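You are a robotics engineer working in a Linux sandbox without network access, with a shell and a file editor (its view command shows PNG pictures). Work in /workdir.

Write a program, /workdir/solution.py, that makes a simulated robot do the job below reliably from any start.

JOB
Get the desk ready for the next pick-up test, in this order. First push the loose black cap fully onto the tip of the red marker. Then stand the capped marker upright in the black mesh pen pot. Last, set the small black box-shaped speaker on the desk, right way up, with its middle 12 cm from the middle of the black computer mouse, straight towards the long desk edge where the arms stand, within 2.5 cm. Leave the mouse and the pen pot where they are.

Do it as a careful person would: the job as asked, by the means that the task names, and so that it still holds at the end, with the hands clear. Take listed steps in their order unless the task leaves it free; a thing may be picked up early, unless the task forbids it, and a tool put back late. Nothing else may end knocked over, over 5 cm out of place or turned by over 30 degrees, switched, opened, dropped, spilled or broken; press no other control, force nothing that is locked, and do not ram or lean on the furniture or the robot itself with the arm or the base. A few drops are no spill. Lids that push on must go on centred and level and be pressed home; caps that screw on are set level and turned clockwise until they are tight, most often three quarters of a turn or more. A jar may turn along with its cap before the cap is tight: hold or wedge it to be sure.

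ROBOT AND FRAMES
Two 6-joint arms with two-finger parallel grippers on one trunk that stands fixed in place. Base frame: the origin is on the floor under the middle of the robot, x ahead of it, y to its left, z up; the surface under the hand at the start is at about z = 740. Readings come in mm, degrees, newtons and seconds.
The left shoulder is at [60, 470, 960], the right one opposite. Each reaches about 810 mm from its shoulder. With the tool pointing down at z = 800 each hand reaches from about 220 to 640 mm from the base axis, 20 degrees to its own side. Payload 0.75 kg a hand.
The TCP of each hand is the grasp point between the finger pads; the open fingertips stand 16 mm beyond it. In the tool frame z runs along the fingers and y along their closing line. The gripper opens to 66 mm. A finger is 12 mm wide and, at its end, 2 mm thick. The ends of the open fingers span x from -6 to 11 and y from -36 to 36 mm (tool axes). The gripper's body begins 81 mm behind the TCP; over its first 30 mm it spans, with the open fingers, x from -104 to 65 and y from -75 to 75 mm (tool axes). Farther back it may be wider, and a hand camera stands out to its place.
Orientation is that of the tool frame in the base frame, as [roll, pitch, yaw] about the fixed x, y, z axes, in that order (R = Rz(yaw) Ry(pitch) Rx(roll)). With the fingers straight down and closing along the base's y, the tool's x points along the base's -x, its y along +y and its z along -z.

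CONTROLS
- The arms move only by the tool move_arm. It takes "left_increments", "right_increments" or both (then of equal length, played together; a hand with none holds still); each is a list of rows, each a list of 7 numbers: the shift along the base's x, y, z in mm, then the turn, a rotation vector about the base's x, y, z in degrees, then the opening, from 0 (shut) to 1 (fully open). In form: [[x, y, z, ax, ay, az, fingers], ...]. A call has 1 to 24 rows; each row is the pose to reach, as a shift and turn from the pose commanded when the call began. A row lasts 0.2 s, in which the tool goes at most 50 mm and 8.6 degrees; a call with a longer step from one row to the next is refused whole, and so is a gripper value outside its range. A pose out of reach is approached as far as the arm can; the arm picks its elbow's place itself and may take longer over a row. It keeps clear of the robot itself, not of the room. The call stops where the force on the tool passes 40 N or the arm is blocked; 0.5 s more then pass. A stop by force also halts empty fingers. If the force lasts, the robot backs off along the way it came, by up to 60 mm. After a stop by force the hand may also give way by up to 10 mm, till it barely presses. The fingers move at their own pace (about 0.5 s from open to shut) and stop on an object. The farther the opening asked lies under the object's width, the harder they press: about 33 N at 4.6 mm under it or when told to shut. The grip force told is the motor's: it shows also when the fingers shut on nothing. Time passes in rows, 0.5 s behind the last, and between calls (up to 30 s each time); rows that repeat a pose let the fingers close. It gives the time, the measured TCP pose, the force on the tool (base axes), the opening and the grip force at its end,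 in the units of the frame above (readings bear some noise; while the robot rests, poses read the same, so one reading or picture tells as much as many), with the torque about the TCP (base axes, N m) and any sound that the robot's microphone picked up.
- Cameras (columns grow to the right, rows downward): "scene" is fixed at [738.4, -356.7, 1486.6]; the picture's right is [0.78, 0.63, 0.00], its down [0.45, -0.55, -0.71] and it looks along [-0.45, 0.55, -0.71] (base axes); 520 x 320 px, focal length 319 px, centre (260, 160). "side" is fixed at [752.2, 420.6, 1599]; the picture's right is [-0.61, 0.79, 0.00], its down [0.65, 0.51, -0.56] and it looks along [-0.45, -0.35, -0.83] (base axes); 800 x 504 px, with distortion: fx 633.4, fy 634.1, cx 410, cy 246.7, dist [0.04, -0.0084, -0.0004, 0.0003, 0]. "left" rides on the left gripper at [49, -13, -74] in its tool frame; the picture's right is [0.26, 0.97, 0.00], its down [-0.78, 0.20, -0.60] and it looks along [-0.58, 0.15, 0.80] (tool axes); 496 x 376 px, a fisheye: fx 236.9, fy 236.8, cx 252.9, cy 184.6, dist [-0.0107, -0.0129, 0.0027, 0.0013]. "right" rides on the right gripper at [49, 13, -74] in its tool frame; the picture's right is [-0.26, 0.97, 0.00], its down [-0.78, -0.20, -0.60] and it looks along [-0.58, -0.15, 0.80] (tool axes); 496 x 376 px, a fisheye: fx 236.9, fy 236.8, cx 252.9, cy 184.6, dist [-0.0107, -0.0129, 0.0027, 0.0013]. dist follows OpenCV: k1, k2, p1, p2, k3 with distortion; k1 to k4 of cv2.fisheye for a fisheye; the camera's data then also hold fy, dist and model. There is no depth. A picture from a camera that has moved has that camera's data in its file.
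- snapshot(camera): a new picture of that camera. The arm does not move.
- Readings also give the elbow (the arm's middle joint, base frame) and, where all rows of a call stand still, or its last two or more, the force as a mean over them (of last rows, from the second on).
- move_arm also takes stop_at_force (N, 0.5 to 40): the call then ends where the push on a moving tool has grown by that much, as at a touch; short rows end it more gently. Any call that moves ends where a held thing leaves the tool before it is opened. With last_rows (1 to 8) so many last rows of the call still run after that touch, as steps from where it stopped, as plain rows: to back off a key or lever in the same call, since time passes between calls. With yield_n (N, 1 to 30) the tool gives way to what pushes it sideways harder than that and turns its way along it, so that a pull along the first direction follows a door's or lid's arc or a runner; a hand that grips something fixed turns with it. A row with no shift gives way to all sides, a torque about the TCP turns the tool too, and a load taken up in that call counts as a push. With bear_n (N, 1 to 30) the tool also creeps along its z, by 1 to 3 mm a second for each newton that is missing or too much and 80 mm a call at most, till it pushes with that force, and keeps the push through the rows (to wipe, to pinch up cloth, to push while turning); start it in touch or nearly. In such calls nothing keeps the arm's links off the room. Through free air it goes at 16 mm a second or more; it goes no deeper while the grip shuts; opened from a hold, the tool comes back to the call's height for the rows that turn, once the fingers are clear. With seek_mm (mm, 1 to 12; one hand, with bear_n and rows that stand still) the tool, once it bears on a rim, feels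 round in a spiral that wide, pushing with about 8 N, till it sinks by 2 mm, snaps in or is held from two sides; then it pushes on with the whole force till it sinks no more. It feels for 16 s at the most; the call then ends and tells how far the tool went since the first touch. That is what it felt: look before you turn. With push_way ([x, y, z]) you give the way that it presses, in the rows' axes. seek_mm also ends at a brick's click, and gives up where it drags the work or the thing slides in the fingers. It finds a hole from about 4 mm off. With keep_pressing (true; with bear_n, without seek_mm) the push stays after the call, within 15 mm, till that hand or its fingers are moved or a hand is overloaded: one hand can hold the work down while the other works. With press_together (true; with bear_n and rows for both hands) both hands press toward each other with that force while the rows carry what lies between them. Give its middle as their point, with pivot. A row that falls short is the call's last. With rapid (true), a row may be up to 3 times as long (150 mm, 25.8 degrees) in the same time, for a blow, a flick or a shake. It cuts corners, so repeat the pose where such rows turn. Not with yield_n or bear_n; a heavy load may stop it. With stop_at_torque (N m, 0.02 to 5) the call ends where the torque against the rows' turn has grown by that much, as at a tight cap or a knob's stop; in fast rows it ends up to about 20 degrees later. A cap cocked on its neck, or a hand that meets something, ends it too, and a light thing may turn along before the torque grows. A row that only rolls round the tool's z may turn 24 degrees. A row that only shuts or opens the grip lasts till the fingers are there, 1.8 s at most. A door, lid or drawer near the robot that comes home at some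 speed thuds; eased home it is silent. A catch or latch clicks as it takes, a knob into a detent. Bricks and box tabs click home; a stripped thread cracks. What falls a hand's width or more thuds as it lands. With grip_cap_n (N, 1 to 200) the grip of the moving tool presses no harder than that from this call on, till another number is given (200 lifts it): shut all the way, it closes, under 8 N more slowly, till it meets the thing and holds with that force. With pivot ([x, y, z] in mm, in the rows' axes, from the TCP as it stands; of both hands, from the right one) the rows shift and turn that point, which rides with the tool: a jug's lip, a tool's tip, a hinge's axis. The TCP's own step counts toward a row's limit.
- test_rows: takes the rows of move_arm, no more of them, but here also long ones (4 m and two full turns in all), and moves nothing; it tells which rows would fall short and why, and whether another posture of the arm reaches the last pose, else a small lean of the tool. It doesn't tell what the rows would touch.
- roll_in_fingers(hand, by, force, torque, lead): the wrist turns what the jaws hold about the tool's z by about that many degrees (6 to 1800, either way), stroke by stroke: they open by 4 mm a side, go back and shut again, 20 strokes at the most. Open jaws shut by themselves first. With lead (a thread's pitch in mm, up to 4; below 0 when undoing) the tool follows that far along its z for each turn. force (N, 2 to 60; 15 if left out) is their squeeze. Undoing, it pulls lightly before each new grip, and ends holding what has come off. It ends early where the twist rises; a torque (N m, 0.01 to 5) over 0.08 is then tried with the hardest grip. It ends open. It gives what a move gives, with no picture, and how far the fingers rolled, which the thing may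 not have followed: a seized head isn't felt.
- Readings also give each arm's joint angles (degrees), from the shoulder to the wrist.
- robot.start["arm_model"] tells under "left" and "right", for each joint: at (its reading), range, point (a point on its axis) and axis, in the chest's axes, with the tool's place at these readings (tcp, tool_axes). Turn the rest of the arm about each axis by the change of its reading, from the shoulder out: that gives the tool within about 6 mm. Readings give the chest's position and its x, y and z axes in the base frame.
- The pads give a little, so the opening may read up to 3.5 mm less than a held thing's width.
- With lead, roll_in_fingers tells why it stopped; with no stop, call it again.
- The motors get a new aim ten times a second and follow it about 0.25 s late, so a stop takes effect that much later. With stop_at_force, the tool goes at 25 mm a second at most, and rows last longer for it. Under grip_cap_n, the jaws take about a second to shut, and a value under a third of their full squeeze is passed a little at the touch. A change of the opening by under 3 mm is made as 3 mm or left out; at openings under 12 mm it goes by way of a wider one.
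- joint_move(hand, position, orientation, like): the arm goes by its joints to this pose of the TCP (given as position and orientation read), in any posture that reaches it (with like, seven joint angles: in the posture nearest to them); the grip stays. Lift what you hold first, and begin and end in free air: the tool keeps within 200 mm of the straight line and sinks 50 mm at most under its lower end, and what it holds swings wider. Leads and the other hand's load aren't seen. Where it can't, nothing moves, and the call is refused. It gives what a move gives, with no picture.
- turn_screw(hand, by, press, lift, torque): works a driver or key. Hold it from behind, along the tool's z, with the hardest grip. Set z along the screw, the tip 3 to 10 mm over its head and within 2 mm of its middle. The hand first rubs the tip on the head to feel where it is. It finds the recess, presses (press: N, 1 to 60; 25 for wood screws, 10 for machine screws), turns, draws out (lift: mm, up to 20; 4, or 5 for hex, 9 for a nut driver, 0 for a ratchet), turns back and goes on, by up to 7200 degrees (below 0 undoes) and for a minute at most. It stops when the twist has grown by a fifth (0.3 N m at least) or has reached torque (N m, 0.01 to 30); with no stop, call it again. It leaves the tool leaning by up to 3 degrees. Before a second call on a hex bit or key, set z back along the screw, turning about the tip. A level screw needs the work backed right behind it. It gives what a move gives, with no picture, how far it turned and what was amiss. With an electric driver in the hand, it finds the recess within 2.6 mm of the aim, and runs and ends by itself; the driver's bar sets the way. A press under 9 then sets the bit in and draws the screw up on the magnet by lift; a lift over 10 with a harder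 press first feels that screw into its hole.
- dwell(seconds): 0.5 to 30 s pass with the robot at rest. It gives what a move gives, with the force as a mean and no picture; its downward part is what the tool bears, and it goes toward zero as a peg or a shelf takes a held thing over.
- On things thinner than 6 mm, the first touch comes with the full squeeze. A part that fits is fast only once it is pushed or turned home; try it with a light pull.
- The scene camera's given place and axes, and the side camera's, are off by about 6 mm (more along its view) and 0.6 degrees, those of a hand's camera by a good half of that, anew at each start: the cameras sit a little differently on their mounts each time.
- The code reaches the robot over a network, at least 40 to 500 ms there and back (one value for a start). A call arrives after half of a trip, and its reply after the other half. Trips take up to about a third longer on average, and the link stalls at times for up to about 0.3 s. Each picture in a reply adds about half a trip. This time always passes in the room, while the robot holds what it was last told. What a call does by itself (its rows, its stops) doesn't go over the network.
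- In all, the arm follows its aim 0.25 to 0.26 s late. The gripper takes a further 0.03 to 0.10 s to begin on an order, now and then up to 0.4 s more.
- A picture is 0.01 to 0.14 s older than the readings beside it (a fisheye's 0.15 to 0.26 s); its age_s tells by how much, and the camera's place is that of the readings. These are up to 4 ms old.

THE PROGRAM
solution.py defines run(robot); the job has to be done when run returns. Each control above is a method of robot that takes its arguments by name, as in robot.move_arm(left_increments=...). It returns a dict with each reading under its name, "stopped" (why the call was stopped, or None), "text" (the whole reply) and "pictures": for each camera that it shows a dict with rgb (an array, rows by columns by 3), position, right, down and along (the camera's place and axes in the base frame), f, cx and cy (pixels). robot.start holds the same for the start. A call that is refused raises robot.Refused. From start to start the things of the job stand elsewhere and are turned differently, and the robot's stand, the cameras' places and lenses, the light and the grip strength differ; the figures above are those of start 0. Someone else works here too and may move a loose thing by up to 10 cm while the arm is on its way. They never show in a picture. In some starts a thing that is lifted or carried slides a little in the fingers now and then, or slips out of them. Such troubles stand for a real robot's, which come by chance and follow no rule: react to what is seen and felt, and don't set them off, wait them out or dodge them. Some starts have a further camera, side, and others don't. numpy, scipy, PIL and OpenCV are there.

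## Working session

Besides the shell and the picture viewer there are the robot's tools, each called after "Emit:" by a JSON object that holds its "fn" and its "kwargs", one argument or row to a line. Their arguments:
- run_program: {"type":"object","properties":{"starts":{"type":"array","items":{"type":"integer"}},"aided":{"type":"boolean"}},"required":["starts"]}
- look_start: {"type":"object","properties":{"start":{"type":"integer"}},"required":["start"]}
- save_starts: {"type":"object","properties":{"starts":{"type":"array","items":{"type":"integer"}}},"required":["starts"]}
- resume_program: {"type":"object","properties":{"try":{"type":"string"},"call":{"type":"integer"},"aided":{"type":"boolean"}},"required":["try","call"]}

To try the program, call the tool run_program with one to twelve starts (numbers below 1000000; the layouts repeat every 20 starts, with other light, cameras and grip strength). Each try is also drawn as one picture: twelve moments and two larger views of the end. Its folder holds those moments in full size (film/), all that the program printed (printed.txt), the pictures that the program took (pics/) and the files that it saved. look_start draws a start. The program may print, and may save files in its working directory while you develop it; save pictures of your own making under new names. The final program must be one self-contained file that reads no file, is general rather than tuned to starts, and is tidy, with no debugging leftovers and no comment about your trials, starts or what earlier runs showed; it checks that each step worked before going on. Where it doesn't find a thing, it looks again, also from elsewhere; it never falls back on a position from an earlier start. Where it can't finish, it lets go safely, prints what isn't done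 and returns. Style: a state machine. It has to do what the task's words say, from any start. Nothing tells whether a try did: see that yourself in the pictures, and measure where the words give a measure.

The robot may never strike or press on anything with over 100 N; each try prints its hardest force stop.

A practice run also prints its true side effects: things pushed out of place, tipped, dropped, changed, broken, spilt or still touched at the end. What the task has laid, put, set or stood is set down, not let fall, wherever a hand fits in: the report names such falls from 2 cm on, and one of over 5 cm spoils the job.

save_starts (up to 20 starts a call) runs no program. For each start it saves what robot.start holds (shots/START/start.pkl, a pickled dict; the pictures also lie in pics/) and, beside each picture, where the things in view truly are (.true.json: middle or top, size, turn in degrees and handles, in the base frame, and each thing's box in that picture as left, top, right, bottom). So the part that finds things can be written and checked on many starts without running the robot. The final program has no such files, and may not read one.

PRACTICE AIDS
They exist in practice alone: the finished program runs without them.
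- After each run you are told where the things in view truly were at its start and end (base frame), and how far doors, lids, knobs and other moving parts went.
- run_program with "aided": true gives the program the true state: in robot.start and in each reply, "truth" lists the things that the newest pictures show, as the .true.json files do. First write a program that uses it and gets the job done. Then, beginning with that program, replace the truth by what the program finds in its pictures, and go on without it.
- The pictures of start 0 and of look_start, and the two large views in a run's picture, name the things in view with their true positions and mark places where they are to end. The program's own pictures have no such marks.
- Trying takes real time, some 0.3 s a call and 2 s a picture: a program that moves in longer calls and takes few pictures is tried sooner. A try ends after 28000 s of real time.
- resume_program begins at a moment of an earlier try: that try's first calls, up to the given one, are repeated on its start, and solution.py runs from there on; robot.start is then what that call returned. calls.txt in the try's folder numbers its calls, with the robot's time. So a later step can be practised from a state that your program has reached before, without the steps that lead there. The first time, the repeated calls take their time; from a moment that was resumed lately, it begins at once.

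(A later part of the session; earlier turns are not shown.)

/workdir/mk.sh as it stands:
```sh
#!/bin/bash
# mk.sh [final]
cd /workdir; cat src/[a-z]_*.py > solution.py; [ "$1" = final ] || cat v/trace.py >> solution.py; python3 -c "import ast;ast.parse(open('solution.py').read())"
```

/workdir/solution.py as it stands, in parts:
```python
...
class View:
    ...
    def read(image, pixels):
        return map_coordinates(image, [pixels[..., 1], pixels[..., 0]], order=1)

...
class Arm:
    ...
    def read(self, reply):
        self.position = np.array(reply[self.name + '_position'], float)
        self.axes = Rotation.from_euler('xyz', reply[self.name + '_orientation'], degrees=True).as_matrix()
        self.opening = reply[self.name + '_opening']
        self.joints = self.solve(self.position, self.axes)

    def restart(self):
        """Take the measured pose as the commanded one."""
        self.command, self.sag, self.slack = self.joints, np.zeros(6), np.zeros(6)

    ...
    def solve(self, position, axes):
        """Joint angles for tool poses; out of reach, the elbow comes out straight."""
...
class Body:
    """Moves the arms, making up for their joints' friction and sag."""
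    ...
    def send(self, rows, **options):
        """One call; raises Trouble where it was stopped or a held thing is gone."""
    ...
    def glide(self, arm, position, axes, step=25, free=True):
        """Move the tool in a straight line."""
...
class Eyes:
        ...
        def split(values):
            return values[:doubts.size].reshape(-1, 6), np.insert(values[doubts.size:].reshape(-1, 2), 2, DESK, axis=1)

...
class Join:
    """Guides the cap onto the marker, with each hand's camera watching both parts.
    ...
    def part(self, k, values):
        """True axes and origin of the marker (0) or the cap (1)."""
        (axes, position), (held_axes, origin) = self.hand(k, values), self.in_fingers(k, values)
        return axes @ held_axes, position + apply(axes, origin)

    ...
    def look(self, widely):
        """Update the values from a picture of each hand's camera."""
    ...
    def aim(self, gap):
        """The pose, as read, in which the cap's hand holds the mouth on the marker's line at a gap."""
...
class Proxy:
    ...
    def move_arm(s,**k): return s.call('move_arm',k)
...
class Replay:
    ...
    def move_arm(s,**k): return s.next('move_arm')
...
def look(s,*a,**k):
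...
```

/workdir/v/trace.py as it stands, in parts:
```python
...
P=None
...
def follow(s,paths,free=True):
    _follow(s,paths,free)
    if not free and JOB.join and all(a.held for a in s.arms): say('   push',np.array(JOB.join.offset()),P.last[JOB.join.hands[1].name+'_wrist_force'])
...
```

Emit:
{"fn": "resume_program", "kwargs": {
  "try": "013_start17",
  "call": 90,
  "aided": true
}}

```text
start 17: the program ran to its end; ended at 314 s after 107 calls; force stops 0; side effects: red marker is still touched; red marker/cap is still touched; picture: runs/014_start17/film.png
truly, at the start (base frame, mm): red marker middle [413.0, -50.0, 746.0], turned -90.0 degrees; pen pot middle [284.0, 133.0, 789.0], turned -39.0 degrees; small speaker middle [640.0, 74.0, 750.0], turned -74.0 degrees; desk top [595.0, -400.0, 740.0], turned -90.0 degrees; computer mouse middle [615.0, -205.0, 760.0], turned -89.0 degrees; red marker cap middle [500.0, -70.0, 765.0], turned -90.0 degrees; mouse mat middle [520.0, 270.0, 742.0], turned -87.0 degrees
truly, at the end (base frame, mm): red marker middle [407.0, 27.0, 835.0], turned 178.0 degrees; pen pot middle [284.0, 133.0, 789.0], turned -39.0 degrees; small speaker middle [640.0, 74.0, 750.0], turned -74.0 degrees; desk top [595.0, -400.0, 740.0], turned -90.0 degrees; computer mouse middle [615.0, -205.0, 760.0], turned -89.0 degrees; red marker cap middle [458.0, -70.0, 877.0], turned -142.0 degrees; main mouse button middle [641.0, -192.0, 763.0], turned to -0.0 degrees (shut 0.0, open 2.0); scroll wheel middle [646.0, -204.0, 761.0], turned to -0.0 degrees (shut 0.0, open 360.0); menu mouse button middle [645.0, -217.0, 762.0], turned to -0.0 degrees (shut 0.0, open 2.0); mouse mat middle [520.0, 270.0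, 742.0], turned -87.0 degrees; usb cable middle [665.0, -285.0, 747.0]; small usb plug middle [592.0, -412.0, 772.0], turned -2.0 degrees; back arrow key middle [820.0, -101.0, 760.0], slid to -0.0 (shut 0.0, open 2.0); down arrow key middle [820.0, -120.0, 760.0], slid to -0.0 (shut 0.0, open 2.0); forward arrow key middle [821.0, -139.0, 760.0], slid to -0.0 (shut 0.0, open 2.0); second ctrl key middle [825.0, -82.0, 760.0], slid to -0.0 (shut 0.0, open 2.0)
truly, parts that move: main mouse button turns from 0 (shut) to 2 (open) degrees: -0 at the start, -0 to -0 on the way, -0 at the end; scroll wheel turns from 0 (shut) to 360 (open) degrees: -0 at the start, -0 to -0 on the way, -0 at the end; menu mouse button turns from 0 (shut) to 2 (open) degrees: -0 at the start, -0 to -0 on the way, -0 at the end; back arrow key slides from 0 (shut) to 2 (open) mm: -0 at the start, -0 to -0 on the way, -0 at the end; second alt key slides from 0 (shut) to 2 (open) mm: -0 at the start, -0 to -0 on the way, -0 at the end; down arrow key slides from 0 (shut) to 2 (open) mm: -0 at the start, -0 to -0 on the way, -0 at the end; space key slides from 0 (shut) to 2 (open) mm: -0 at the start, -0 to -0 on the way, -0 at the end; board power socket slides from 0 (shut) to 0 (open) mm: 0 at the start, 0 to 0 on the way, 0 at the end
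[0 0s]    mou [ 622. -210.] h183 s1.02 e[ 7. -5.] | pot [286. 130.] h0 s1.09 e[ 2. -3.] | spe [645.  71.] h106 s1.44 e[ 5. -3.] | mar [417. -54.] h0 s1.46 e[ 4. -4.] | cap [506. -74.] h0 s0.83 e[ 6. -4.]
[0 0s] == take marker right 0.3 (28,) []
fetch_parts: the marker is not where it was
[90 180s]    look 0.67 0.52 0.55 0.25 off [10.2  1.7  1. ] true d 9 dp [-0.3  6.4 -8. ] sk [-1.7 -1.4  0.   0.1 -0.1  0.6]
0 step 0.1 lag0 -0.13 -0.10 -0.12 -0.13 -0.14 -0.15 -0.47 -0.63 -0.63 -0.74 -0.81 -0.84 -0.85 -0.85 -0.81 -0.77 -0.56 -0.44 -0.38 -0.30 -0.17 | others [-0.17  0.16  0.11 -0.29 -0.34  0.12]
1 step 0.3 lag0 0.64 -0.02 -0.02 -0.07 -0.02 -0.10 -0.10 -0.12 -0.50 -0.59 -0.91 -1.15 -1.16 -1.16 -1.17 -1.24 -1.17 -1.17 -1.18 -0.95 -0.49 | others [ 0.15 -0.49  0.06  0.    0.15  0.14]
2 step 0.2 lag0 -1.67 -0.03 -0.09 -0.32 -0.68 -0.89 -1.08 -1.29 -1.44 -1.63 -1.63 -1.70 -1.44 -1.42 -1.47 -1.34 -1.11 -0.97 -0.71 -0.67 -0.48 | others [ 0.03  0.38 -0.48  0.1  -0.1  -0.12]
3 step 0.15 lag0 0.64 0.00 0.03 -0.19 -0.27 -0.43 -0.77 -0.83 -1.04 -1.19 -1.47 -1.57 -1.46 -1.17 -1.01 -0.89 -0.93 -0.93 -0.28 -0.27 -0.26 | others [-0.04  0.12  0.46 -0.26  0.19  0.13]
4 step 0.15 lag0 0.85 0.00 -0.01 -0.09 -0.17 -1.16 -1.06 -1.07 -1.08 -1.07 -1.17 -1.30 -1.18 -1.30 -1.18 -1.02 -0.95 -0.81 -0.83 -0.41 -0.28 | others [-0.01  0.12  0.1   0.12 -0.28  0.16]
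[-0.36 -1.56 -0.64  1.07  1.02 -0.42] [20.0, 13.0, -3.1]
[-0.21 -1.44 -0.87  0.82  0.9  -0.45] [20.2, 12.7, -4.7]
[-0.2  -1.39 -0.93  0.81  0.91 -0.43] [19.7, 11.5, -4.6]
[-0.16 -1.38 -0.97  0.71  0.87 -0.38] [17.3, 11.0, -4.3]
[-0.15 -1.35 -0.97  0.72  0.85 -0.38] [15.5, 9.7, -4.5]
Traceback (most recent call last):
  File "solution.py", line 1648, in run
    JOB=Job(P); JOB.run(); say('end')
                ~~~~~~~^^
  File "solution.py", line 1280, in run
    state = state()
  File "solution.py", line 1590, in g
    r=f(self,*a,**k)
  File "solution.py", line 1354, in cap_marker
    self.join.align()
    ~~~~~~~~~~~~~~~^^
  File "solution.py", line 1194, in align
    scores = self.look(widely=gap > 5)
  File "solution.py", line 1668, in look
    raise Exception('done')
Exception: done
```

```bash
cd /workdir; cat > dev/x2.py <<'E'
RESUME=('013',114)
def exp(s):
    global QUIET
    b=s.body; M,C=s.hands; rng=np.random.default_rng(1); Body.follow=_follow
    def lat():
        (axes,tip),(ca,mouth)=s.part(0,s.values),s.part(1,s.values); return (mouth-tip)@axes
    def wiggle(off,amp,d0,d1,period=5.3,n=23):
        axes=s.part(0,s.values)[0]; p0,tool=s.aim(d0); p1,_=s.aim(d1); k=np.arange(1,n+1)[:,None]; sh=k/n
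        ang=2*np.pi*k/period; r=amp*np.minimum(1,4*(1-sh))*abs(np.sin(np.pi*k/7.7))
        path=p0+sh*(p1-p0)+off+r*(np.cos(ang)*axes[:,1]+np.sin(ang)*axes[:,2])
        b.follow({C:C.solve(path,tool)},free=False)
    def seek(off,bear,mm):
        a=s.part(0,s.values)[0][:,0]
        b.send({C:[[0]*7]*10},bear_n=bear,seek_mm=mm,push_way=(-a).tolist()); print('     ',P.r.text[:10] if 0 else '',end='')
    S={'straight':lambda o:wiggle(o,0,-10,-22,n=6),'w2.5':lambda o:wiggle(o,2.5,-12,-21),'w4':lambda o:wiggle(o,4,-12,-21)}
    res={k:[] for k in S}
    for trial in range(8):
        a=2*np.pi*trial*3/8
        for name,f in S.items():
            axes=s.part(0,s.values)[0]; off=1.2*(np.cos(a)*axes[:,1]+np.sin(a)*axes[:,2])
            p,t=s.aim(-4); b.glide(C,p,t,step=6); p,t=s.aim(-9); b.glide(C,p+off,t,step=3); l0=lat()
            f(off); l=lat(); res[name].append(l[0]<-16.8); print(trial,name,l0,l,'PASS' if l[0]<-16.8 else '')
        p,t=s.aim(-8); b.glide(C,p,t,step=6); b.glide(C,p,t); s.look(widely=False); print('      inhand',s.values[:10])
    print({k:sum(v) for k,v in res.items()})
    raise Exception('done')
Join.slide_on=exp
E
sed -i 's/traceback.print_exc(file=__import__(.sys.).stdout)/print(traceback.format_exc()[-420:] if "done" not in traceback.format_exc()[-9:] else "done")/' v/trace.py
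./mk.sh; cat dev/x2.py >> solution.py
```

```text
(no output)
```

Emit:
{"fn": "resume_program", "kwargs": {
  "try": "013_start17",
  "call": 114
}}

```text
start 17: the program ran to its end; ended at 437 s after 104 calls; force stops 0; side effects: red marker is still touched; red marker/cap is still touched; picture: runs/015_start17/film.png
truly, at the start (base frame, mm): red marker middle [413.0, -50.0, 746.0], turned -90.0 degrees; pen pot middle [284.0, 133.0, 789.0], turned -39.0 degrees; small speaker middle [640.0, 74.0, 750.0], turned -74.0 degrees; desk top [595.0, -400.0, 740.0], turned -90.0 degrees; computer mouse middle [615.0, -205.0, 760.0], turned -89.0 degrees; red marker cap middle [500.0, -70.0, 765.0], turned -90.0 degrees; mouse mat middle [520.0, 270.0, 742.0], turned -87.0 degrees
truly, at the end (base frame, mm): red marker middle [407.0, 27.0, 836.0], turned 178.0 degrees; pen pot middle [284.0, 133.0, 789.0], turned -39.0 degrees; small speaker middle [640.0, 74.0, 750.0], turned -74.0 degrees; desk top [595.0, -400.0, 740.0], turned -90.0 degrees; computer mouse middle [615.0, -205.0, 760.0], turned -89.0 degrees; red marker cap middle [447.0, -36.0, 866.0], turned -130.0 degrees; main mouse button middle [641.0, -192.0, 763.0], turned to -0.0 degrees (shut 0.0, open 2.0); scroll wheel middle [646.0, -204.0, 761.0], turned to -0.0 degrees (shut 0.0, open 360.0); mouse mat middle [520.0, 270.0, 742.0], turned -87.0 degrees; menu mouse button middle [645.0, -217.0, 762.0], turned to -0.0 degrees (shut 0.0, open 2.0); usb cable middle [665.0, -285.0, 747.0]; back arrow key middle [820.0, -101.0, 760.0], slid to -0.0 (shut 0.0, open 2.0); second alt key middle [825.0, -63.0, 760.0], slid to -0.0 (shut 0.0, open 2.0); second ctrl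 key middle [825.0, -82.0, 760.0], slid to -0.0 (shut 0.0, open 2.0); down arrow key middle [820.0, -120.0, 760.0], slid to -0.0 (shut 0.0, open 2.0); space key middle [823.0, 1.0, 760.0], slid to -0.0 (shut 0.0, open 2.0)
truly, parts that move: main mouse button turns from 0 (shut) to 2 (open) degrees: -0 at the start, -0 to -0 on the way, -0 at the end; scroll wheel turns from 0 (shut) to 360 (open) degrees: -0 at the start, -0 to -0 on the way, -0 at the end; menu mouse button turns from 0 (shut) to 2 (open) degrees: -0 at the start, -0 to -0 on the way, -0 at the end; back arrow key slides from 0 (shut) to 2 (open) mm: -0 at the start, -0 to -0 on the way, -0 at the end; down arrow key slides from 0 (shut) to 2 (open) mm: -0 at the start, -0 to -0 on the way, -0 at the end; second alt key slides from 0 (shut) to 2 (open) mm: -0 at the start, -0 to -0 on the way, -0 at the end; second ctrl key slides from 0 (shut) to 2 (open) mm: -0 at the start, -0 to -0 on the way, -0 at the end; space key slides from 0 (shut) to 2 (open) mm: -0 at the start, -0 to -0 on the way, -0 at the end
.2 -6.4] sk [-1.8 -1.2  0.2 -0.2 -0.3  0.7]
      inhand [-2.5 -0.4  0.3 -3.9 -0.7 -4.3 -0.7  0.1 -0.8 -0.4]
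1 straight [-8.5 -1.  -0.6] [-13.6  -1.3   2.3] 
1 w2.5 [-6.9 -1.5  3.3] [-13.7  -0.1   2.8] 
1 w4 [-9.   0.2  0.6] [-13.7  -1.7   2.5] 
[140 274s]    look 0.52 0.65 0.37 0.16 off [-8.6  0.5  0.4] true d -11 dp [-0.4  7.2 -6.8] sk [-1.8 -1.2  0.2 -0.2 -0.4  0.8]
      inhand [-2.5 -0.4  0.5 -3.9 -0.7 -4.3 -0.8  0.3 -0.6 -0.4]
2 straight [-7.6 -0.4  0.5] [-18.5  -0.5  -0.2] PASS
2 w2.5 [-9.9 -1.6 -1.4] [-18.2   1.   -1.1] PASS
2 w4 [-8.6 -0.1 -1.9] [-13.8  -2.5  -0.4] 
[153 301s]    look 0.54 0.65 0.34 0.13 off [-8.8  0.8  0.5] true d -11 dp [-0.4  7.4 -6.5] sk [-1.8 -1.1  0.2 -0.2 -0.4  0.8]
      inhand [-2.8 -0.4  0.6 -3.9 -0.7 -4.4 -0.8  0.3 -0.5 -0.4]
3 straight [-5.9  0.2  3.4] [-13.8   1.9  -0.1] 
3 w2.5 [-7.9 -1.9  1. ] [-20.8  -0.2   0.4] PASS
3 w4 [-9.9  2.  -0.4] [-13.5  -0.6   2.5] 
[166 328s]    look 0.55 0.54 0.37 0.12 off [-7.6  0.7  0.4] true d -11 dp [-0.6  7.6 -6.7] sk [-1.8 -1.1  0.2 -0.2 -0.4  0.9]
      inhand [-2.8 -0.4  0.7 -4.  -0.7 -4.6 -0.8  0.4 -0.5 -0.4]
4 straight [-8.9 -0.9  0.7] [-13.3  -2.1   1.3] 
4 w2.5 [-9.3  0.1 -1. ] [-13.7  -0.9   1.4] 
4 w4 [-7.6 -1.8  1.1] [-13.4  -1.    1.9] 
[179 355s]    look 0.54 0.64 0.38 0.11 off [-9.6  0.6  0.2] true d -11 dp [-0.3  8.  -6.5] sk [-1.8 -1.1  0.2 -0.1 -0.4  0.9]
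      inhand [-2.6 -0.4  0.8 -3.9 -0.8 -4.4 -0.8  0.5 -0.4 -0.4]
5 straight [-9.4 -0.6 -0.3] [-20.4   0.1   0.8] PASS
5 w2.5 [-8.1  0.8 -1.4] [-13.8   0.7   2.3] 
5 w4 [-7.2 -2.   1.9] [-19.9  -0.1   0.1] PASS
[192 382s]    look 0.53 0.64 0.35 0.14 off [-8.4  1.   0.2] true d -11 dp [-0.6  8.2 -6.5] sk [-1.8 -1.1  0.2 -0.1 -0.4  1. ]
      inhand [-2.8 -0.4  0.9 -4.  -0.8 -4.4 -0.8  0.6 -0.4 -0.3]
6 straight [-8.5 -0.6  1.8] [-14.5  -1.9   1.8] 
6 w2.5 [-8.2 -1.7 -1. ] [-14.1   0.    2.5] 
6 w4 [-7.5 -0.9  2. ] [-14.3  -0.9   2.9] 
[205 408s]    look 0.53 0.64 0.37 0.13 off [-8.8  1.   0.3] true d -11 dp [-0.6  8.4 -6.5] sk [-1.8 -1.1  0.2 -0.1 -0.3  1. ]
      inhand [-2.6 -0.4  1.1 -3.9 -0.8 -4.4 -0.8  0.7 -0.4 -0.3]
7 straight [-8.6 -0.9  1.3] [-18.3  -0.2   0.1] PASS
7 w2.5 [-8.3 -0.6 -1. ] [-14.6  -1.9   0.9] 
7 w4 [-7.8 -2.6 -0.2] [-16.4  -0.5   0.2] 
[218 435s]    look 0.53 0.66 0.36 0.17 off [-8.3  1.3  0.2] true d -11 dp [-0.5  8.6 -6.3] sk [-1.7 -1.1  0.2 -0.1 -0.4  1. ]
      inhand [-2.6 -0.4  1.1 -4.  -0.8 -4.  -0.8  0.8 -0.3 -0.3]
{'straight': np.int64(3), 'w2.5': np.int64(3), 'w4': np.int64(2)}
done
```

```bash
cd /workdir; cat > dev/x3.py <<'E'
RESUME=('013',114)
def exp(s):
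    b=s.body; M,C=s.hands; rng=np.random.default_rng(1); Body.follow=_follow
    def lat():
        (axes,tip),(ca,mouth)=s.part(0,s.values),s.part(1,s.values); return (mouth-tip)@axes
    def wiggle(off,amp,d0,d1,period=5.3,n=23):
        axes=s.part(0,s.values)[0]; p0,tool=s.aim(d0); p1,_=s.aim(d1); k=np.arange(1,n+1)[:,None]; sh=k/n
        ang=2*np.pi*k/period; r=amp*abs(np.sin(np.pi*k/7.7))
        path=p0+sh*(p1-p0)+off+r*(np.cos(ang)*axes[:,1]+np.sin(ang)*axes[:,2])
        b.follow({C:C.solve(path,tool)},free=False)
    def pecks(off):
        corr=np.zeros(3)
        for n in range(1,13):
            axes=s.part(0,s.values)[0]
            b.follow({C:C.solve(*map(np.array,zip(*[(lambda p,t:(p+off+axes@corr,t))(*s.aim(d)) for d in(-7,-7,-7,-9,-11,-13,-15,-17,-19)])))},free=False)
            l=lat()
            if l[0]<-16: return n
            corr[1:]-=0.3*l[1:]
        return 99
    def slow(off):
        for n in range(1,4):
            wiggle(off,2.5,-11,-17.5); b.follow({C:[C.solve(*s.aim(-19))]},free=False)
            if lat()[0]<-16: return n
        return 99
    def seek(off):
        a=s.part(0,s.values)[0][:,0]
        for n in range(1,3):
            r=P.r.move_arm(**{C.name+'_increments':[[0]*7]*10},bear_n=6,seek_mm=4,push_way=(-a).tolist())
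            for A in b.arms: A.read(r)
            C.restart(); print('   seek',lat(),r['t'],[x for x in r['text'].split('\n') if 'feel' in x or 'felt' in x or 'touch' in x or 'sank' in x][:1])
            if lat()[0]<-16: return n
        return 99
    res={}
    for name,f,N in (('pecks',pecks,10),('slow',slow,6),('seek',seek,3)):
      res[name]=[]
      for trial in range(N):
        a=2*np.pi*trial*3/8
        axes=s.part(0,s.values)[0]; off=1.0*(np.cos(a)*axes[:,1]+np.sin(a)*axes[:,2])
        p,t=s.aim(-4); b.glide(C,p,t,step=6); p,t=s.aim(-9); b.glide(C,p+off,t,step=3)
        if name=='seek': b.glide(C,*s.aim(-9)); s.look(widely=False); print('      inhand',s.values[:10]); b.glide(C,p+2*off,t)
        res[name].append(f(off))
      print(res)
    raise Exception('done')
Join.slide_on=exp
E
./mk.sh; cat dev/x3.py >> solution.py
```

```text
(no output)
```

Emit:
{"fn": "resume_program", "kwargs": {
  "try": "013_start17",
  "call": 114
}}

```text
start 17: the program ran to its end; ended at 507 s after 110 calls; force stops 0; side effects: red marker is still touched; red marker/cap is still touched; picture: runs/016_start17/film.png
truly, at the start (base frame, mm): red marker middle [413.0, -50.0, 746.0], turned -90.0 degrees; pen pot middle [284.0, 133.0, 789.0], turned -39.0 degrees; small speaker middle [640.0, 74.0, 750.0], turned -74.0 degrees; desk top [595.0, -400.0, 740.0], turned -90.0 degrees; computer mouse middle [615.0, -205.0, 760.0], turned -89.0 degrees; red marker cap middle [500.0, -70.0, 765.0], turned -90.0 degrees; mouse mat middle [520.0, 270.0, 742.0], turned -87.0 degrees
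truly, at the end (base frame, mm): red marker middle [407.0, 77.0, 799.0], turned -178.0 degrees; pen pot middle [284.0, 133.0, 789.0], turned -39.0 degrees; small speaker middle [640.0, 74.0, 750.0], turned -74.0 degrees; desk top [595.0, -400.0, 740.0], turned -90.0 degrees; computer mouse middle [615.0, -205.0, 760.0], turned -89.0 degrees; red marker cap middle [430.0, 34.0, 817.0], turned -115.0 degrees; mouse mat middle [520.0, 270.0, 742.0], turned -87.0 degrees; main mouse button middle [641.0, -192.0, 763.0], turned to -0.0 degrees (shut 0.0, open 2.0); scroll wheel middle [646.0, -204.0, 761.0], turned to -0.0 degrees (shut 0.0, open 360.0); menu mouse button middle [645.0, -217.0, 762.0], turned to -0.0 degrees (shut 0.0, open 2.0); usb cable middle [665.0, -285.0, 747.0]; space key middle [823.0, 1.0, 760.0], slid to -0.0 (shut 0.0, open 2.0); alt key middle [822.0, 65.0, 760.0], slid to -0.0 (shut 0.0, open 2.0); laptop middle [827.0, -6.0, 750.0], turned -89.0 degrees; second alt key middle [825.0, -63.0, 760.0], slid to -0.0 (shut 0.0, open 2.0); second ctrl key middle [825.0, -82.0, 760.0], slid to -0.0 (shut 0.0, open 2.0)
truly, parts that move: main mouse button turns from 0 (shut) to 2 (open) degrees: -0 at the start, -0 to -0 on the way, -0 at the end; scroll wheel turns from 0 (shut) to 360 (open) degrees: -0 at the start, -0 to -0 on the way, -0 at the end; menu mouse button turns from 0 (shut) to 2 (open) degrees: -0 at the start, -0 to -0 on the way, -0 at the end; back arrow key slides from 0 (shut) to 2 (open) mm: -0 at the start, -0 to -0 on the way, -0 at the end; second alt key slides from 0 (shut) to 2 (open) mm: -0 at the start, -0 to -0 on the way, -0 at the end; second ctrl key slides from 0 (shut) to 2 (open) mm: -0 at the start, -0 to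 -0 on the way, -0 at the end; space key slides from 0 (shut) to 2 (open) mm: -0 at the start, -0 to -0 on the way, -0 at the end; down arrow key slides from 0 (shut) to 2 (open) mm: -0 at the start, -0 to -0 on the way, -0 at the end
[0 0s]    mou [ 622. -210.] h183 s1.02 e[ 7. -5.] | pot [286. 130.] h0 s1.09 e[ 2. -3.] | spe [645.  71.] h106 s1.44 e[ 5. -3.] | mar [417. -54.] h0 s1.46 e[ 4. -4.] | cap [506. -74.] h0 s0.83 e[ 6. -4.]
[0 0s] == take marker right 0.3 (28,) []
fetch_parts: the marker is not where it was
[114 208s]    look 0.54 0.64 0.40 0.15 off [-10.1   0.6   0.3] true d -11 dp [-0.3  7.  -6.7] sk [-1.9 -1.2  0.2 -0.2 -0.4  0.7]
{'pecks': [1, 1, 4, 3, 4, 2, 7, 2, 2, 4]}
{'pecks': [1, 1, 4, 3, 4, 2, 7, 2, 2, 4], 'slow': [1, 99, 1, 99, 1, 3]}
[205 449s]    look 0.51 0.63 0.31 0.10 off [-9.2  1.3  0.7] true d -11 dp [-0.7  7.1 -6.9] sk [-1.8 -1.3  0.2 -0.3 -0.4  0.9]
      inhand [-2.8 -0.4  0.4 -3.7 -0.6 -4.6 -0.7  0.2 -0.9 -0.4]
   seek [-11.9   4.2   3. ] 459.6 ['the right tool went since the first touch: [-0.2, 8.9, -6.6]']
   seek [-11.9   3.5   3.6] 464.4 ['the right tool went since the first touch: [0.6, 5.8, -2.8]']
[211 469s]    look 0.49 0.50 0.29 0.08 off [-9.3  0.4  0.4] true d -11 dp [-1.4  6.9 -7.4] sk [-1.7 -1.5  0.2 -0.3 -0.6  1.2]
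      inhand [-2.7 -0.4  0.5 -3.7 -0.6 -4.7 -0.7 -0.2 -0.6 -0.4]
   seek [-13.7  -6.    7.1] 478.1 ['the right tool went since the first touch: [-2.6, 9.3, 0.7]']
   seek [-14.1  -5.3   8.4] 484.3 ['the right tool went since the first touch: [-0.6, 6.3, -5.0]']
[217 489s]    look 0.52 0.30 0.01 0.22 off [-6.6  2.2  0.3] true d -11 dp [-1.2  6.9 -7.7] sk [-1.8 -1.4  0.1 -0.5 -0.6  1.1]
      inhand [-2.7 -0.4  0.5 -3.7 -0.6 -4.6 -0.7 -0.1 -0.7 -0.4]
   seek [-11.5   0.2  -0.5] 499.1 ['the right tool went since the first touch: [-0.9, 7.2, -3.6]']
   seek [-34.    2.4   0.6] 507.1 ['the right tool went since the first touch: [-10.5, 21.9, -10.5]']
{'pecks': [1, 1, 4, 3, 4, 2, 7, 2, 2, 4], 'slow': [1, 99, 1, 99, 1, 3], 'seek': [99, 99, 2]}
done
```

```bash
cd /workdir; ls; cat mk.sh; wc -l src/*.py; cat src/a_head.py src/b_shapes.py
```

```text
crop.py
dev
mk.sh
mont.py
pics
runs
shots
solution.py
src
start0
tabul.py
v
#!/bin/bash
# mk.sh [final]
cd /workdir; cat src/[a-z]_*.py > solution.py; [ "$1" = final ] || cat v/trace.py >> solution.py; python3 -c "import ast;ast.parse(open('solution.py').read())"
   70 src/a_head.py
  177 src/b_shapes.py
  195 src/c_vision.py
  318 src/d_arm.py
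  154 src/e_eyes.py
  190 src/f_plan.py
  143 src/g_join.py
  309 src/h_job.py
 1556 total
"""Cap the red marker, stand it in the pen pot and set the speaker down before the mouse.

Lengths are in mm, angles in degrees and forces in N, in the base frame unless said otherwise.
"""
from dataclasses import dataclass, field, replace

import cv2
import numpy as np
from scipy.ndimage import map_coordinates
from scipy.optimize import least_squares
from scipy.spatial.transform import Rotation

DESK = 740.0
WORK_AREA = np.array([[200.0, -400.0], [800.0, 460.0]])
X, Y, Z = np.eye(3)


# ---------------------------------------------------------------- geometry

def norm(v):
    return np.linalg.norm(v, axis=-1)


def unit(v):
    v = np.asarray(v, float)
    return v / (norm(v)[..., None] + 1e-12)


def dot(a, b):
    return (a * b).sum(-1)


def turn(vector):
    """Rotation matrices of rotation vectors."""
    vector = np.asarray(vector, float)
    matrices = Rotation.from_rotvec(vector.reshape(-1, 3), degrees=True).as_matrix()
    return matrices.reshape(vector.shape + (3,))


def about(axis, angle):
    return turn(np.asarray(angle, float)[..., None] * axis)


def turn_vector(matrix):
    return Rotation.from_matrix(matrix).as_rotvec(degrees=True)


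def apply(matrix, vector):
    return (matrix @ np.asarray(vector, float)[..., None])[..., 0]


def inverse(matrix):
    return np.swapaxes(matrix, -1, -2)


def frame(x, y):
    """Axes with the given x and with y as near to the given one as it can be."""
    x, y = np.broadcast_arrays(unit(x), y)
    y = unit(y - x * dot(x, y)[..., None])
    return np.stack([x, y, np.cross(x, y)], -1)


def grid(*ranges):
    return np.stack(np.meshgrid(*ranges, indexing='ij'), -1).reshape(-1, len(ranges)).astype(float)


def wrap(angle, period=360):
    return (angle + period / 2) % period - period / 2


# ---------------------------------------------------------------- shapes
# An outline is what an eye sees of a shape's rim: points, outward normals and the colour inside.

BLACK, RED = 0, 1
MARKER_LENGTH, CAP_LENGTH, CAP_DEPTH = 126.0, 50.0, 38.0
POT_RADIUS, POT_HEIGHT = 40.0, 98.0


def ring(radius, count=24):
    angles = np.linspace(0, 2 * np.pi, count, endpoint=False)
    return radius * np.stack([np.cos(angles), np.sin(angles)], -1)


def disc_x(x, radius):
    return np.insert(ring(radius), 0, x, axis=1)


def disc_z(z, radius):
    return np.insert(ring(radius, 36), 2, z, axis=1)


def hull_outline(corners, eye, count, colour=BLACK):
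    """Outline of a convex body."""
    middle = corners.mean(0)
    axes = frame(middle - eye, [0.31, 0.83, 0.47])
    seen = (corners - eye) @ axes
    flat = 100 * seen[:, 1:] / seen[:, :1]
    order = cv2.convexHull(flat.astype(np.float32), returnPoints=False)[:, 0]
    order = np.append(order, order[0])
    lengths = np.append(0, np.cumsum(norm(np.diff(flat[order], axis=0))))
    along = (np.arange(count) + 0.5) * lengths[-1] / count
    side = np.searchsorted(lengths, along) - 1
    tangents = corners[order[side + 1]] - corners[order[side]]
    points = corners[order[side]] + tangents * ((along - lengths[side]) / np.diff(lengths)[side])[:, None]
    normals = unit(np.cross(tangents, points - eye))
    return points, normals * np.sign(dot(normals, points - middle))[:, None], np.full(count, colour)


def joined(*outlines):
    return tuple(np.concatenate(part) for part in zip(*outlines))


def only(outline, keep):
    return tuple(part[keep(outline[0])] for part in outline)


def marker_outline(eye):
    """The red parts of the marker; its tip is at the origin and points along x."""
    across = unit(np.cross(X, eye))
    facing = np.cross(across, X)
    back = np.r_[3:37:3, 41:57:3, 91:121:3].astype(float)
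    radius = np.interp(back, [0, 9, 10, 19, 37.9, 38, 88, 121], [0.7, 2.0, 2.4, 4.2, 4.7, 6, 6, 4.8])
    parts = [(-back[:, None] * X + side * radius[:, None] * across, np.tile(side * across, (len(back), 1)))
             for side in (-1, 1)]
    angles = np.radians([55, 72, 90, 108, 125])[:, None]
    for x, size, outward in ((0, 0.5, 1), (-58, 6, -1), (-87.5, 6, 1), (-121.5, 4.8, -1)):
        points = x * X + size * (np.cos(angles) * across + np.sin(angles) * facing)
        parts.append((points, np.tile(outward * X, (len(points), 1))))
    points, normals = joined(*parts)
    return points, normals, np.full(len(points), RED)


CAP_CORNERS = np.vstack([disc_x(0, 6.5), disc_x(-47, 6.5), disc_x(-CAP_LENGTH, 4.8)])


def cap_outline(eye):
    """The cap; its mouth is at the origin and opens along x, and its closed end bears a red disc."""
    points, normals, colours = hull_outline(CAP_CORNERS, eye, 56)
    if unit(eye + CAP_LENGTH * X)[0] < -0.3 and norm(eye) < 400:
        colours[points[:, 0] < 0.3 - CAP_LENGTH] = RED
    return points, normals, colours


def capped_outline(eye):
    """The marker with the cap on, in the marker's axes."""
    points, normals, colours = cap_outline((eye + CAP_DEPTH * X) * [-1, -1, 1])
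    cap = points * [-1, -1, 1] - CAP_DEPTH * X, normals * [-1, -1, 1], colours
    return joined(only(marker_outline(eye), lambda p: p[:, 0] < -CAP_DEPTH),
                  only(cap, lambda p: p[:, 0] > 2 - CAP_DEPTH))


def mouse_corners():
    sections = [(-53, 6, 10), (-48, 17, 19), (-38, 26, 29), (-22, 31, 37), (-5, 31, 39), (15, 30, 36),
                (35, 28, 29), (47, 23, 22), (53, 14, 17)]
    arch = [(1, 0.05), (1, 0.35), (0.85, 0.68), (0.5, 0.92), (0.15, 1)]
    return np.array([(x, side * width * a, height * b)
                     for x, width, height in sections for a, b in arch for side in (-1, 1)])


MOUSE_CORNERS = mouse_corners()
SPEAKER_CORNERS = grid([-22.5, 22.5], [-17, 17], [0, 19])


def mouse_outline(eye):
    return hull_outline(MOUSE_CORNERS, eye, 60)


def speaker_outline(eye):
    return hull_outline(SPEAKER_CORNERS, eye, 48)


def pot_outline(eye):
    return joined(hull_outline(np.vstack([disc_z(0, 39.5), disc_z(4, 39.5)]), eye, 44),
                  hull_outline(disc_z(POT_HEIGHT - 1.5, POT_RADIUS), eye, 36))


def finger_outline(eye):
    """The edges of the fully open fingers, in the tool's axes."""
    edges = [((7.4, 34, 16.8), (15.5, 50, -22), 16, X), ((7.4, 32.7, 16.8), (-2.3, 32.7, 16.8), 5, Z),
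             ((-2.3, 32.7, 16.8), (-18.9, 37, -35), 14, -X)]
    parts = []
    for mirror in ([1, 1, 1], [1, -1, 1]):
        for start, end, count, outward in edges:
            points = np.linspace(start, end, count + 2)[1:-1] * mirror
            normals = unit(np.cross(points[-1] - points[0], points - eye))
            parts.append((points, normals * np.sign(normals @ outward)[:, None], np.full(count, BLACK)))
    return joined(*parts)


@dataclass(frozen=True, eq=False)
class Shape:
    """A thing in one way of resting on the desk."""
    name: str
    outline: object
    size: tuple                 # length along its heading, width, height
    rounding: float             # of its corners, seen from above
    period: float               # it looks the same after this turn; 0 if it is round
    least: float                # score that a sighting needs
    probe: tuple                # a point on it that has the colour below
    colour: int = BLACK
    origin: tuple = (0, 0, 0)   # of its outline, from the desk under its middle
    axes: np.ndarray = field(default_factory=lambda: np.eye(3))

    def pose(self, base, heading):
        rest = about(Z, heading)
        return rest @ self.axes, base + apply(rest, self.origin)


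MARKER = Shape('marker', marker_outline, (126, 12, 12), 6, 360, 0.38, (20, 0, 6), RED, (63, 0, 6))
CAPPED = Shape('marker', capped_outline, (138, 13, 13), 6, 360, 0.38, (-45, 0, 6), RED, (57, 0, 6))
CAP = Shape('cap', cap_outline, (14, 14, 50), 7, 0, 0.42, (0, 0, 20), axes=frame(-Z, Y))
FALLEN_CAP = Shape('cap', cap_outline, (50, 14, 14), 6, 360, 0.5, (0, 0, 6), origin=(25, 0, 6.5))
MOUSE = Shape('mouse', mouse_outline, (106, 62, 39), 22, 360, 0.46, (0, 24, 10))
SPEAKER = Shape('speaker', speaker_outline, (46, 35, 20), 2, 180, 0.42, (19, 13, 15))
POT = Shape('pot', pot_outline, (80, 80, POT_HEIGHT), 40, 0, 0.27, (0, 0, 3))
FULL_POT = replace(POT, size=(90, 90, 142), rounding=45)


@dataclass(eq=False)
class Thing:
    """A shape at a place on the desk, with its score and the camera's skew where it was seen."""
    shape: Shape
    base: np.ndarray
    heading: float
    score: float = 1.0
    skew: np.ndarray = field(default_factory=lambda: np.zeros(3))

    @property
    def xy(self):
        return self.base[:2]

    def pose(self):
        return self.shape.pose(self.base, self.heading)

    def near(self, other, distance, angle):
        return (self.shape is other.shape and norm(self.xy - other.xy) < distance
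                and abs(wrap(self.heading - other.heading, self.shape.period or 1)) < angle)

    def distance(self, points):
        """From points to the upright prism that holds the thing."""
        size, rounding = np.array(self.shape.size), self.shape.rounding
        local = (points - np.append(self.xy, DESK)) @ about(Z, self.heading)
        beside = norm(np.maximum(abs(local[..., :2]) - size[:2] / 2 + rounding, 0)) - rounding
        above = local[..., 2] - size[2]
        return np.hypot(np.maximum(beside, 0), np.maximum(above, 0)) + np.minimum(np.maximum(beside, above), 0)
```

```bash
cd /workdir; cat src/c_vision.py
```

```text
# ---------------------------------------------------------------- vision

class View:
    """One picture, as maps of what is black, what is red and what the robot does not hide.

    The camera may truly be turned about `pivot`; `skew` is the best guess of that turn.
    """

    def __init__(self, picture, shift=np.zeros(3), pivot=None, skew=np.zeros(3), doubt=0.0):
        self.eye = np.array(picture['position'], float) + shift
        self.axes = frame(picture['right'], np.array(picture['down'], float))
        self.focal = np.array([picture['f'], picture.get('fy', picture['f'])], float)
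        self.centre = np.array([picture['cx'], picture['cy']], float)
        self.fisheye = picture.get('model') == 'fisheye'
        self.dist = np.array(picture.get('dist', np.zeros(5)), float)
        self.pivot = self.eye if pivot is None else pivot
        self.skew, self.doubt = skew, doubt
        rgb = cv2.GaussianBlur(np.asarray(picture['rgb'], np.float32), (0, 0), 0.6)
        red, green, blue = np.moveaxis(rgb, -1, 0)
        value = rgb.max(-1)
        redness = (red - np.maximum(green, blue)) / (red + green + 25)
        wood = (red > 1.12 * blue) & (redness < 0.22) & (value > 0.55 * np.percentile(value, 97))
        bright, tint = (np.median(value[wood]), np.median(redness[wood])) if wood.sum() > 500 else (190.0, 0.08)
        self.maps = [np.clip((0.72 - value / bright) / 0.42, 0, 1), np.clip((redness - tint - 0.07) / 0.28, 0, 1)]
        self.open = np.zeros(value.shape, np.float32)
        self.open[1:-1, 1:-1] = 1
        if self.fisheye:
            rows, columns = np.indices(value.shape)
            self.open[np.hypot(columns - self.centre[0], rows - self.centre[1]) > 1.03 * self.focal[0]] = 0

    def project(self, points):
        v = (points - self.eye) @ self.axes
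        k = self.dist
        if self.fisheye:
            radius = np.hypot(v[..., 0], v[..., 1]) + 1e-9
            angle = np.arctan2(radius, v[..., 2])
            a = np.minimum(angle, 1.4) ** 2
            flat = v[..., :2] * (angle * (1 + a * (k[0] + a * (k[1] + a * (k[2] + a * k[3])))) / radius)[..., None]
        else:
            x, y = np.moveaxis(v[..., :2] / np.maximum(v[..., 2:], 1), -1, 0)
            r = np.minimum(x * x + y * y, 2)
            gain = 1 + r * (k[0] + r * (k[1] + r * k[4]))
            flat = np.stack([x * gain + 2 * k[2] * x * y + k[3] * (r + 2 * x * x),
                             y * gain + k[2] * (r + 2 * y * y) + 2 * k[3] * x * y], -1)
        return flat * self.focal + self.centre

    def unskew(self, axes, origin, skew):
        """Where a true pose appears to be, if the camera is truly turned by `skew`."""
        back = turn(-skew)
        return back @ axes, self.pivot + apply(back, origin - self.pivot)

    def hide(self, centres, radii):
        """Mark what lies behind these spheres as not seen."""
        depths = (centres - self.eye) @ self.axes[:, 2]
        ranges = norm(centres - self.eye)
        for pixel, radius, depth, far in zip(self.project(centres), radii, depths, ranges):
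            if depth > 0.3 * far and far > 1.5 * radius:
                size = self.focal[0] * radius / (far if self.fisheye else depth)
                cv2.circle(self.open, (int(pixel[0]), int(pixel[1])), int(size + 1.5), 0, -1)

    @staticmethod
    def read(image, pixels):
        return map_coordinates(image, [pixels[..., 1], pixels[..., 0]], order=1)

    def colour_at(self, colours, pixels):
        """Each outline point's own colour; the points run along the second last axis of `pixels`."""
        values = np.zeros(pixels.shape[:-1])
        for colour in np.unique(colours):
            values[..., colours == colour] = self.read(self.maps[colour], pixels[..., colours == colour, :])
        return values

    def across(self, points, normals):
        """Pixels of outline points, the outward way in the picture, and the pixels per mm."""
        pixels = self.project(points)
        return pixels, unit(self.project(points + 0.1 * normals) - pixels), self.focal[0] / norm(points - self.eye)

    def match(self, points, normals, colours, band):
        """How well outlines part the colour within them from its lack without: 1 at best."""
        pixels, outward, scale = self.across(points, normals)
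        step = outward * np.maximum(band * scale, 1.0)[..., None]
        inner, outer = pixels - 0.8 * step, pixels + 1.3 * step
        seen = self.read(self.open, inner) * self.read(self.open, outer)
        contrast = self.colour_at(colours, inner) - self.colour_at(colours, outer)
        return (seen * contrast).sum(-1) / np.maximum(seen.sum(-1), 0.7 * len(colours))

    def edges(self, points, normals, colours, reach):
        """For outline points: pixel, outward way, how far out the colour's edge lies, and its strength."""
        pixels, outward, scale = self.across(points, normals)
        reach = max(2.0, reach * np.median(scale))
        steps = np.arange(-int(reach) - 3, int(reach) + 3.1, 0.5)
        lines = pixels + steps[:, None, None] * outward
        fall = -np.gradient(self.colour_at(colours, lines), axis=0) * (self.read(self.open, lines) > 0.9)
        smooth = cv2.GaussianBlur(fall, (1, 9), 0, sigmaY=1.5)
        best = np.argmax(smooth * np.exp(-0.7 * (steps[:, None] / reach) ** 2), axis=0)
        near = np.maximum(fall, 0) * (abs(steps[:, None] - steps[best]) < 2.1)
        strength = near.sum(0)
        offset = (near * steps[:, None]).sum(0) / (strength + 1e-9)
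        usable = self.read(self.open, pixels) * self.read(self.open, pixels + offset[:, None] * outward)
        return pixels, outward, offset, np.clip((strength - 0.2) / 0.4, 0, 1) * (usable > 0.9)


def placed(view, outline, axes, origin):
    """An outline in the base frame; of many poses, the rim that the middle one shows is used for all."""
    middle = axes.size // 18
    points, normals, colours = outline((view.eye - origin.reshape(-1, 3)[middle]) @ axes.reshape(-1, 3, 3)[middle])
    return points @ inverse(axes) + origin[..., None, :], normals @ inverse(axes), colours


@dataclass
class Sight:
    """An outline in a view, with the function that turns parameters into its axes and origin."""
    view: View
    outline: object
    pose: object

    def score(self, values, band=1.8):
        return self.view.match(*placed(self.view, self.outline, *self.pose(values)), band)


def search(sights, prior, spread, count=1200):
    """The parameters that fit best, of many drawn ever more narrowly from their covariance."""
    random, root = np.random.default_rng(0), np.linalg.cholesky(spread)
    best = np.zeros(len(prior))
    for width in (1.4, 0.7, 0.3):
        draws = best + width * random.normal(size=(count, len(prior)))
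        draws[count // 2] = best
        scores = sum(sight.score(prior + draws @ root.T, 1.5 + width) for sight in sights)
        best = draws[np.argmax(scores - 0.002 * dot(draws, draws))]
    return prior + root @ best


def fit(sights, prior, spread, first=None, reaches=(6, 4, 3, 2, 1.5, 1.5)):
    """Adjust parameters till the outlines lie on the pictures' edges; gives them and their covariance."""
    count, extra = len(prior), len(sights)
    values = np.array(prior if first is None else first, float)
    stiffness = 4 * np.eye(count + extra)
    stiffness[:count, :count] = np.linalg.inv(spread)
    nudges = 0.01 * np.vstack([np.zeros(count), np.eye(count)])
    for reach in reaches:
        parts = []
        for sight, blur in zip(sights, np.eye(extra)):
            points, normals, colours = placed(sight.view, sight.outline, *sight.pose(values + nudges))
            pixels, outward, offset, weight = sight.view.edges(points[0], normals[0], colours, reach)
            slopes = dot(sight.view.project(points[1:]) - pixels, outward).T / 0.01
            parts.append((np.hstack([slopes, np.tile(blur, (len(slopes), 1))]), offset, weight))
        slopes, offset, weight = joined(*parts)
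        pull = stiffness @ np.append(prior - values, np.zeros(extra))
        step = np.zeros(count + extra)
        for softness in (2 * reach, reach, 0.7 * reach, 0.7 * reach):
            trust = 0.7 * weight / (1 + ((offset - slopes @ step) / softness) ** 2) ** 2
            normal = slopes.T @ (slopes * trust[:, None]) + stiffness
            step = np.linalg.solve(normal, slopes.T @ (trust * offset) + pull)
        values += step[:count]
    return values, np.linalg.inv(normal)[:count, :count]


def refine(view, thing, within=None):
    """Fit a thing's place, heading and height, and the camera's skew, to one view.

    With `within`, the thing is known to be about that near to the given place, and is searched for there.
    """
    shape = thing.shape
    sight = Sight(view, shape.outline, lambda v: view.unskew(*shape.pose(v[..., :3], v[..., 3]), v[..., 4:]))
    doubt = np.array([within or 80, within or 80, 1.1 * view.doubt, 6 if within else 30, *[view.doubt] * 3]) + 0.01
    prior = np.r_[thing.xy, DESK, thing.heading, view.skew], np.diag(doubt ** 2)
    values, _ = fit([sight], *prior, search([sight], *prior) if within else None)
    return Thing(shape, values[:3], values[3] if shape.period else 0.0, float(sight.score(values)), values[4:])


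def find(view, shape, area=WORK_AREA, count=3):
    """The places within an area where a shape fits one view best, the best first."""
    spots = grid(*[np.arange(low, high, 5) for low, high in area.T], [DESK])
    tiles = (spots[:, :2] - area[0]) // 100 @ [1, 100]
    colour = view.maps[shape.colour] * view.open
    trials = []
    for heading in np.arange(0, shape.period or 1, 10 if shape.size[0] > 120 else 15):
        probes = view.unskew(np.eye(3), spots + about(Z, heading) @ shape.probe, view.skew)[1]
        likely = view.read(colour, view.project(probes)) > 0.4
        for tile in np.unique(tiles[likely]):
            bases = spots[likely & (tiles == tile)]
            poses = view.unskew(*shape.pose(bases, np.full(len(bases), heading)), view.skew)
            points, normals, colours = placed(view, shape.outline, *poses)
            scores = view.match(points[:, ::2], normals[:, ::2], colours[::2], 3.5)
            trials += [Thing(shape, bases[k], heading, scores[k]) for k in np.argsort(-scores)[:3]]
    seeds = []
    for trial in best_first(trials):
        if trial.score > 0.15 and len(seeds) < count and not any(trial.near(seed, 20, 50) for seed in seeds):
            seeds.append(trial)
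    return best_first(refine(view, seed) for seed in seeds)


def best_first(things):
    return sorted(things, key=lambda thing: -thing.score)
```

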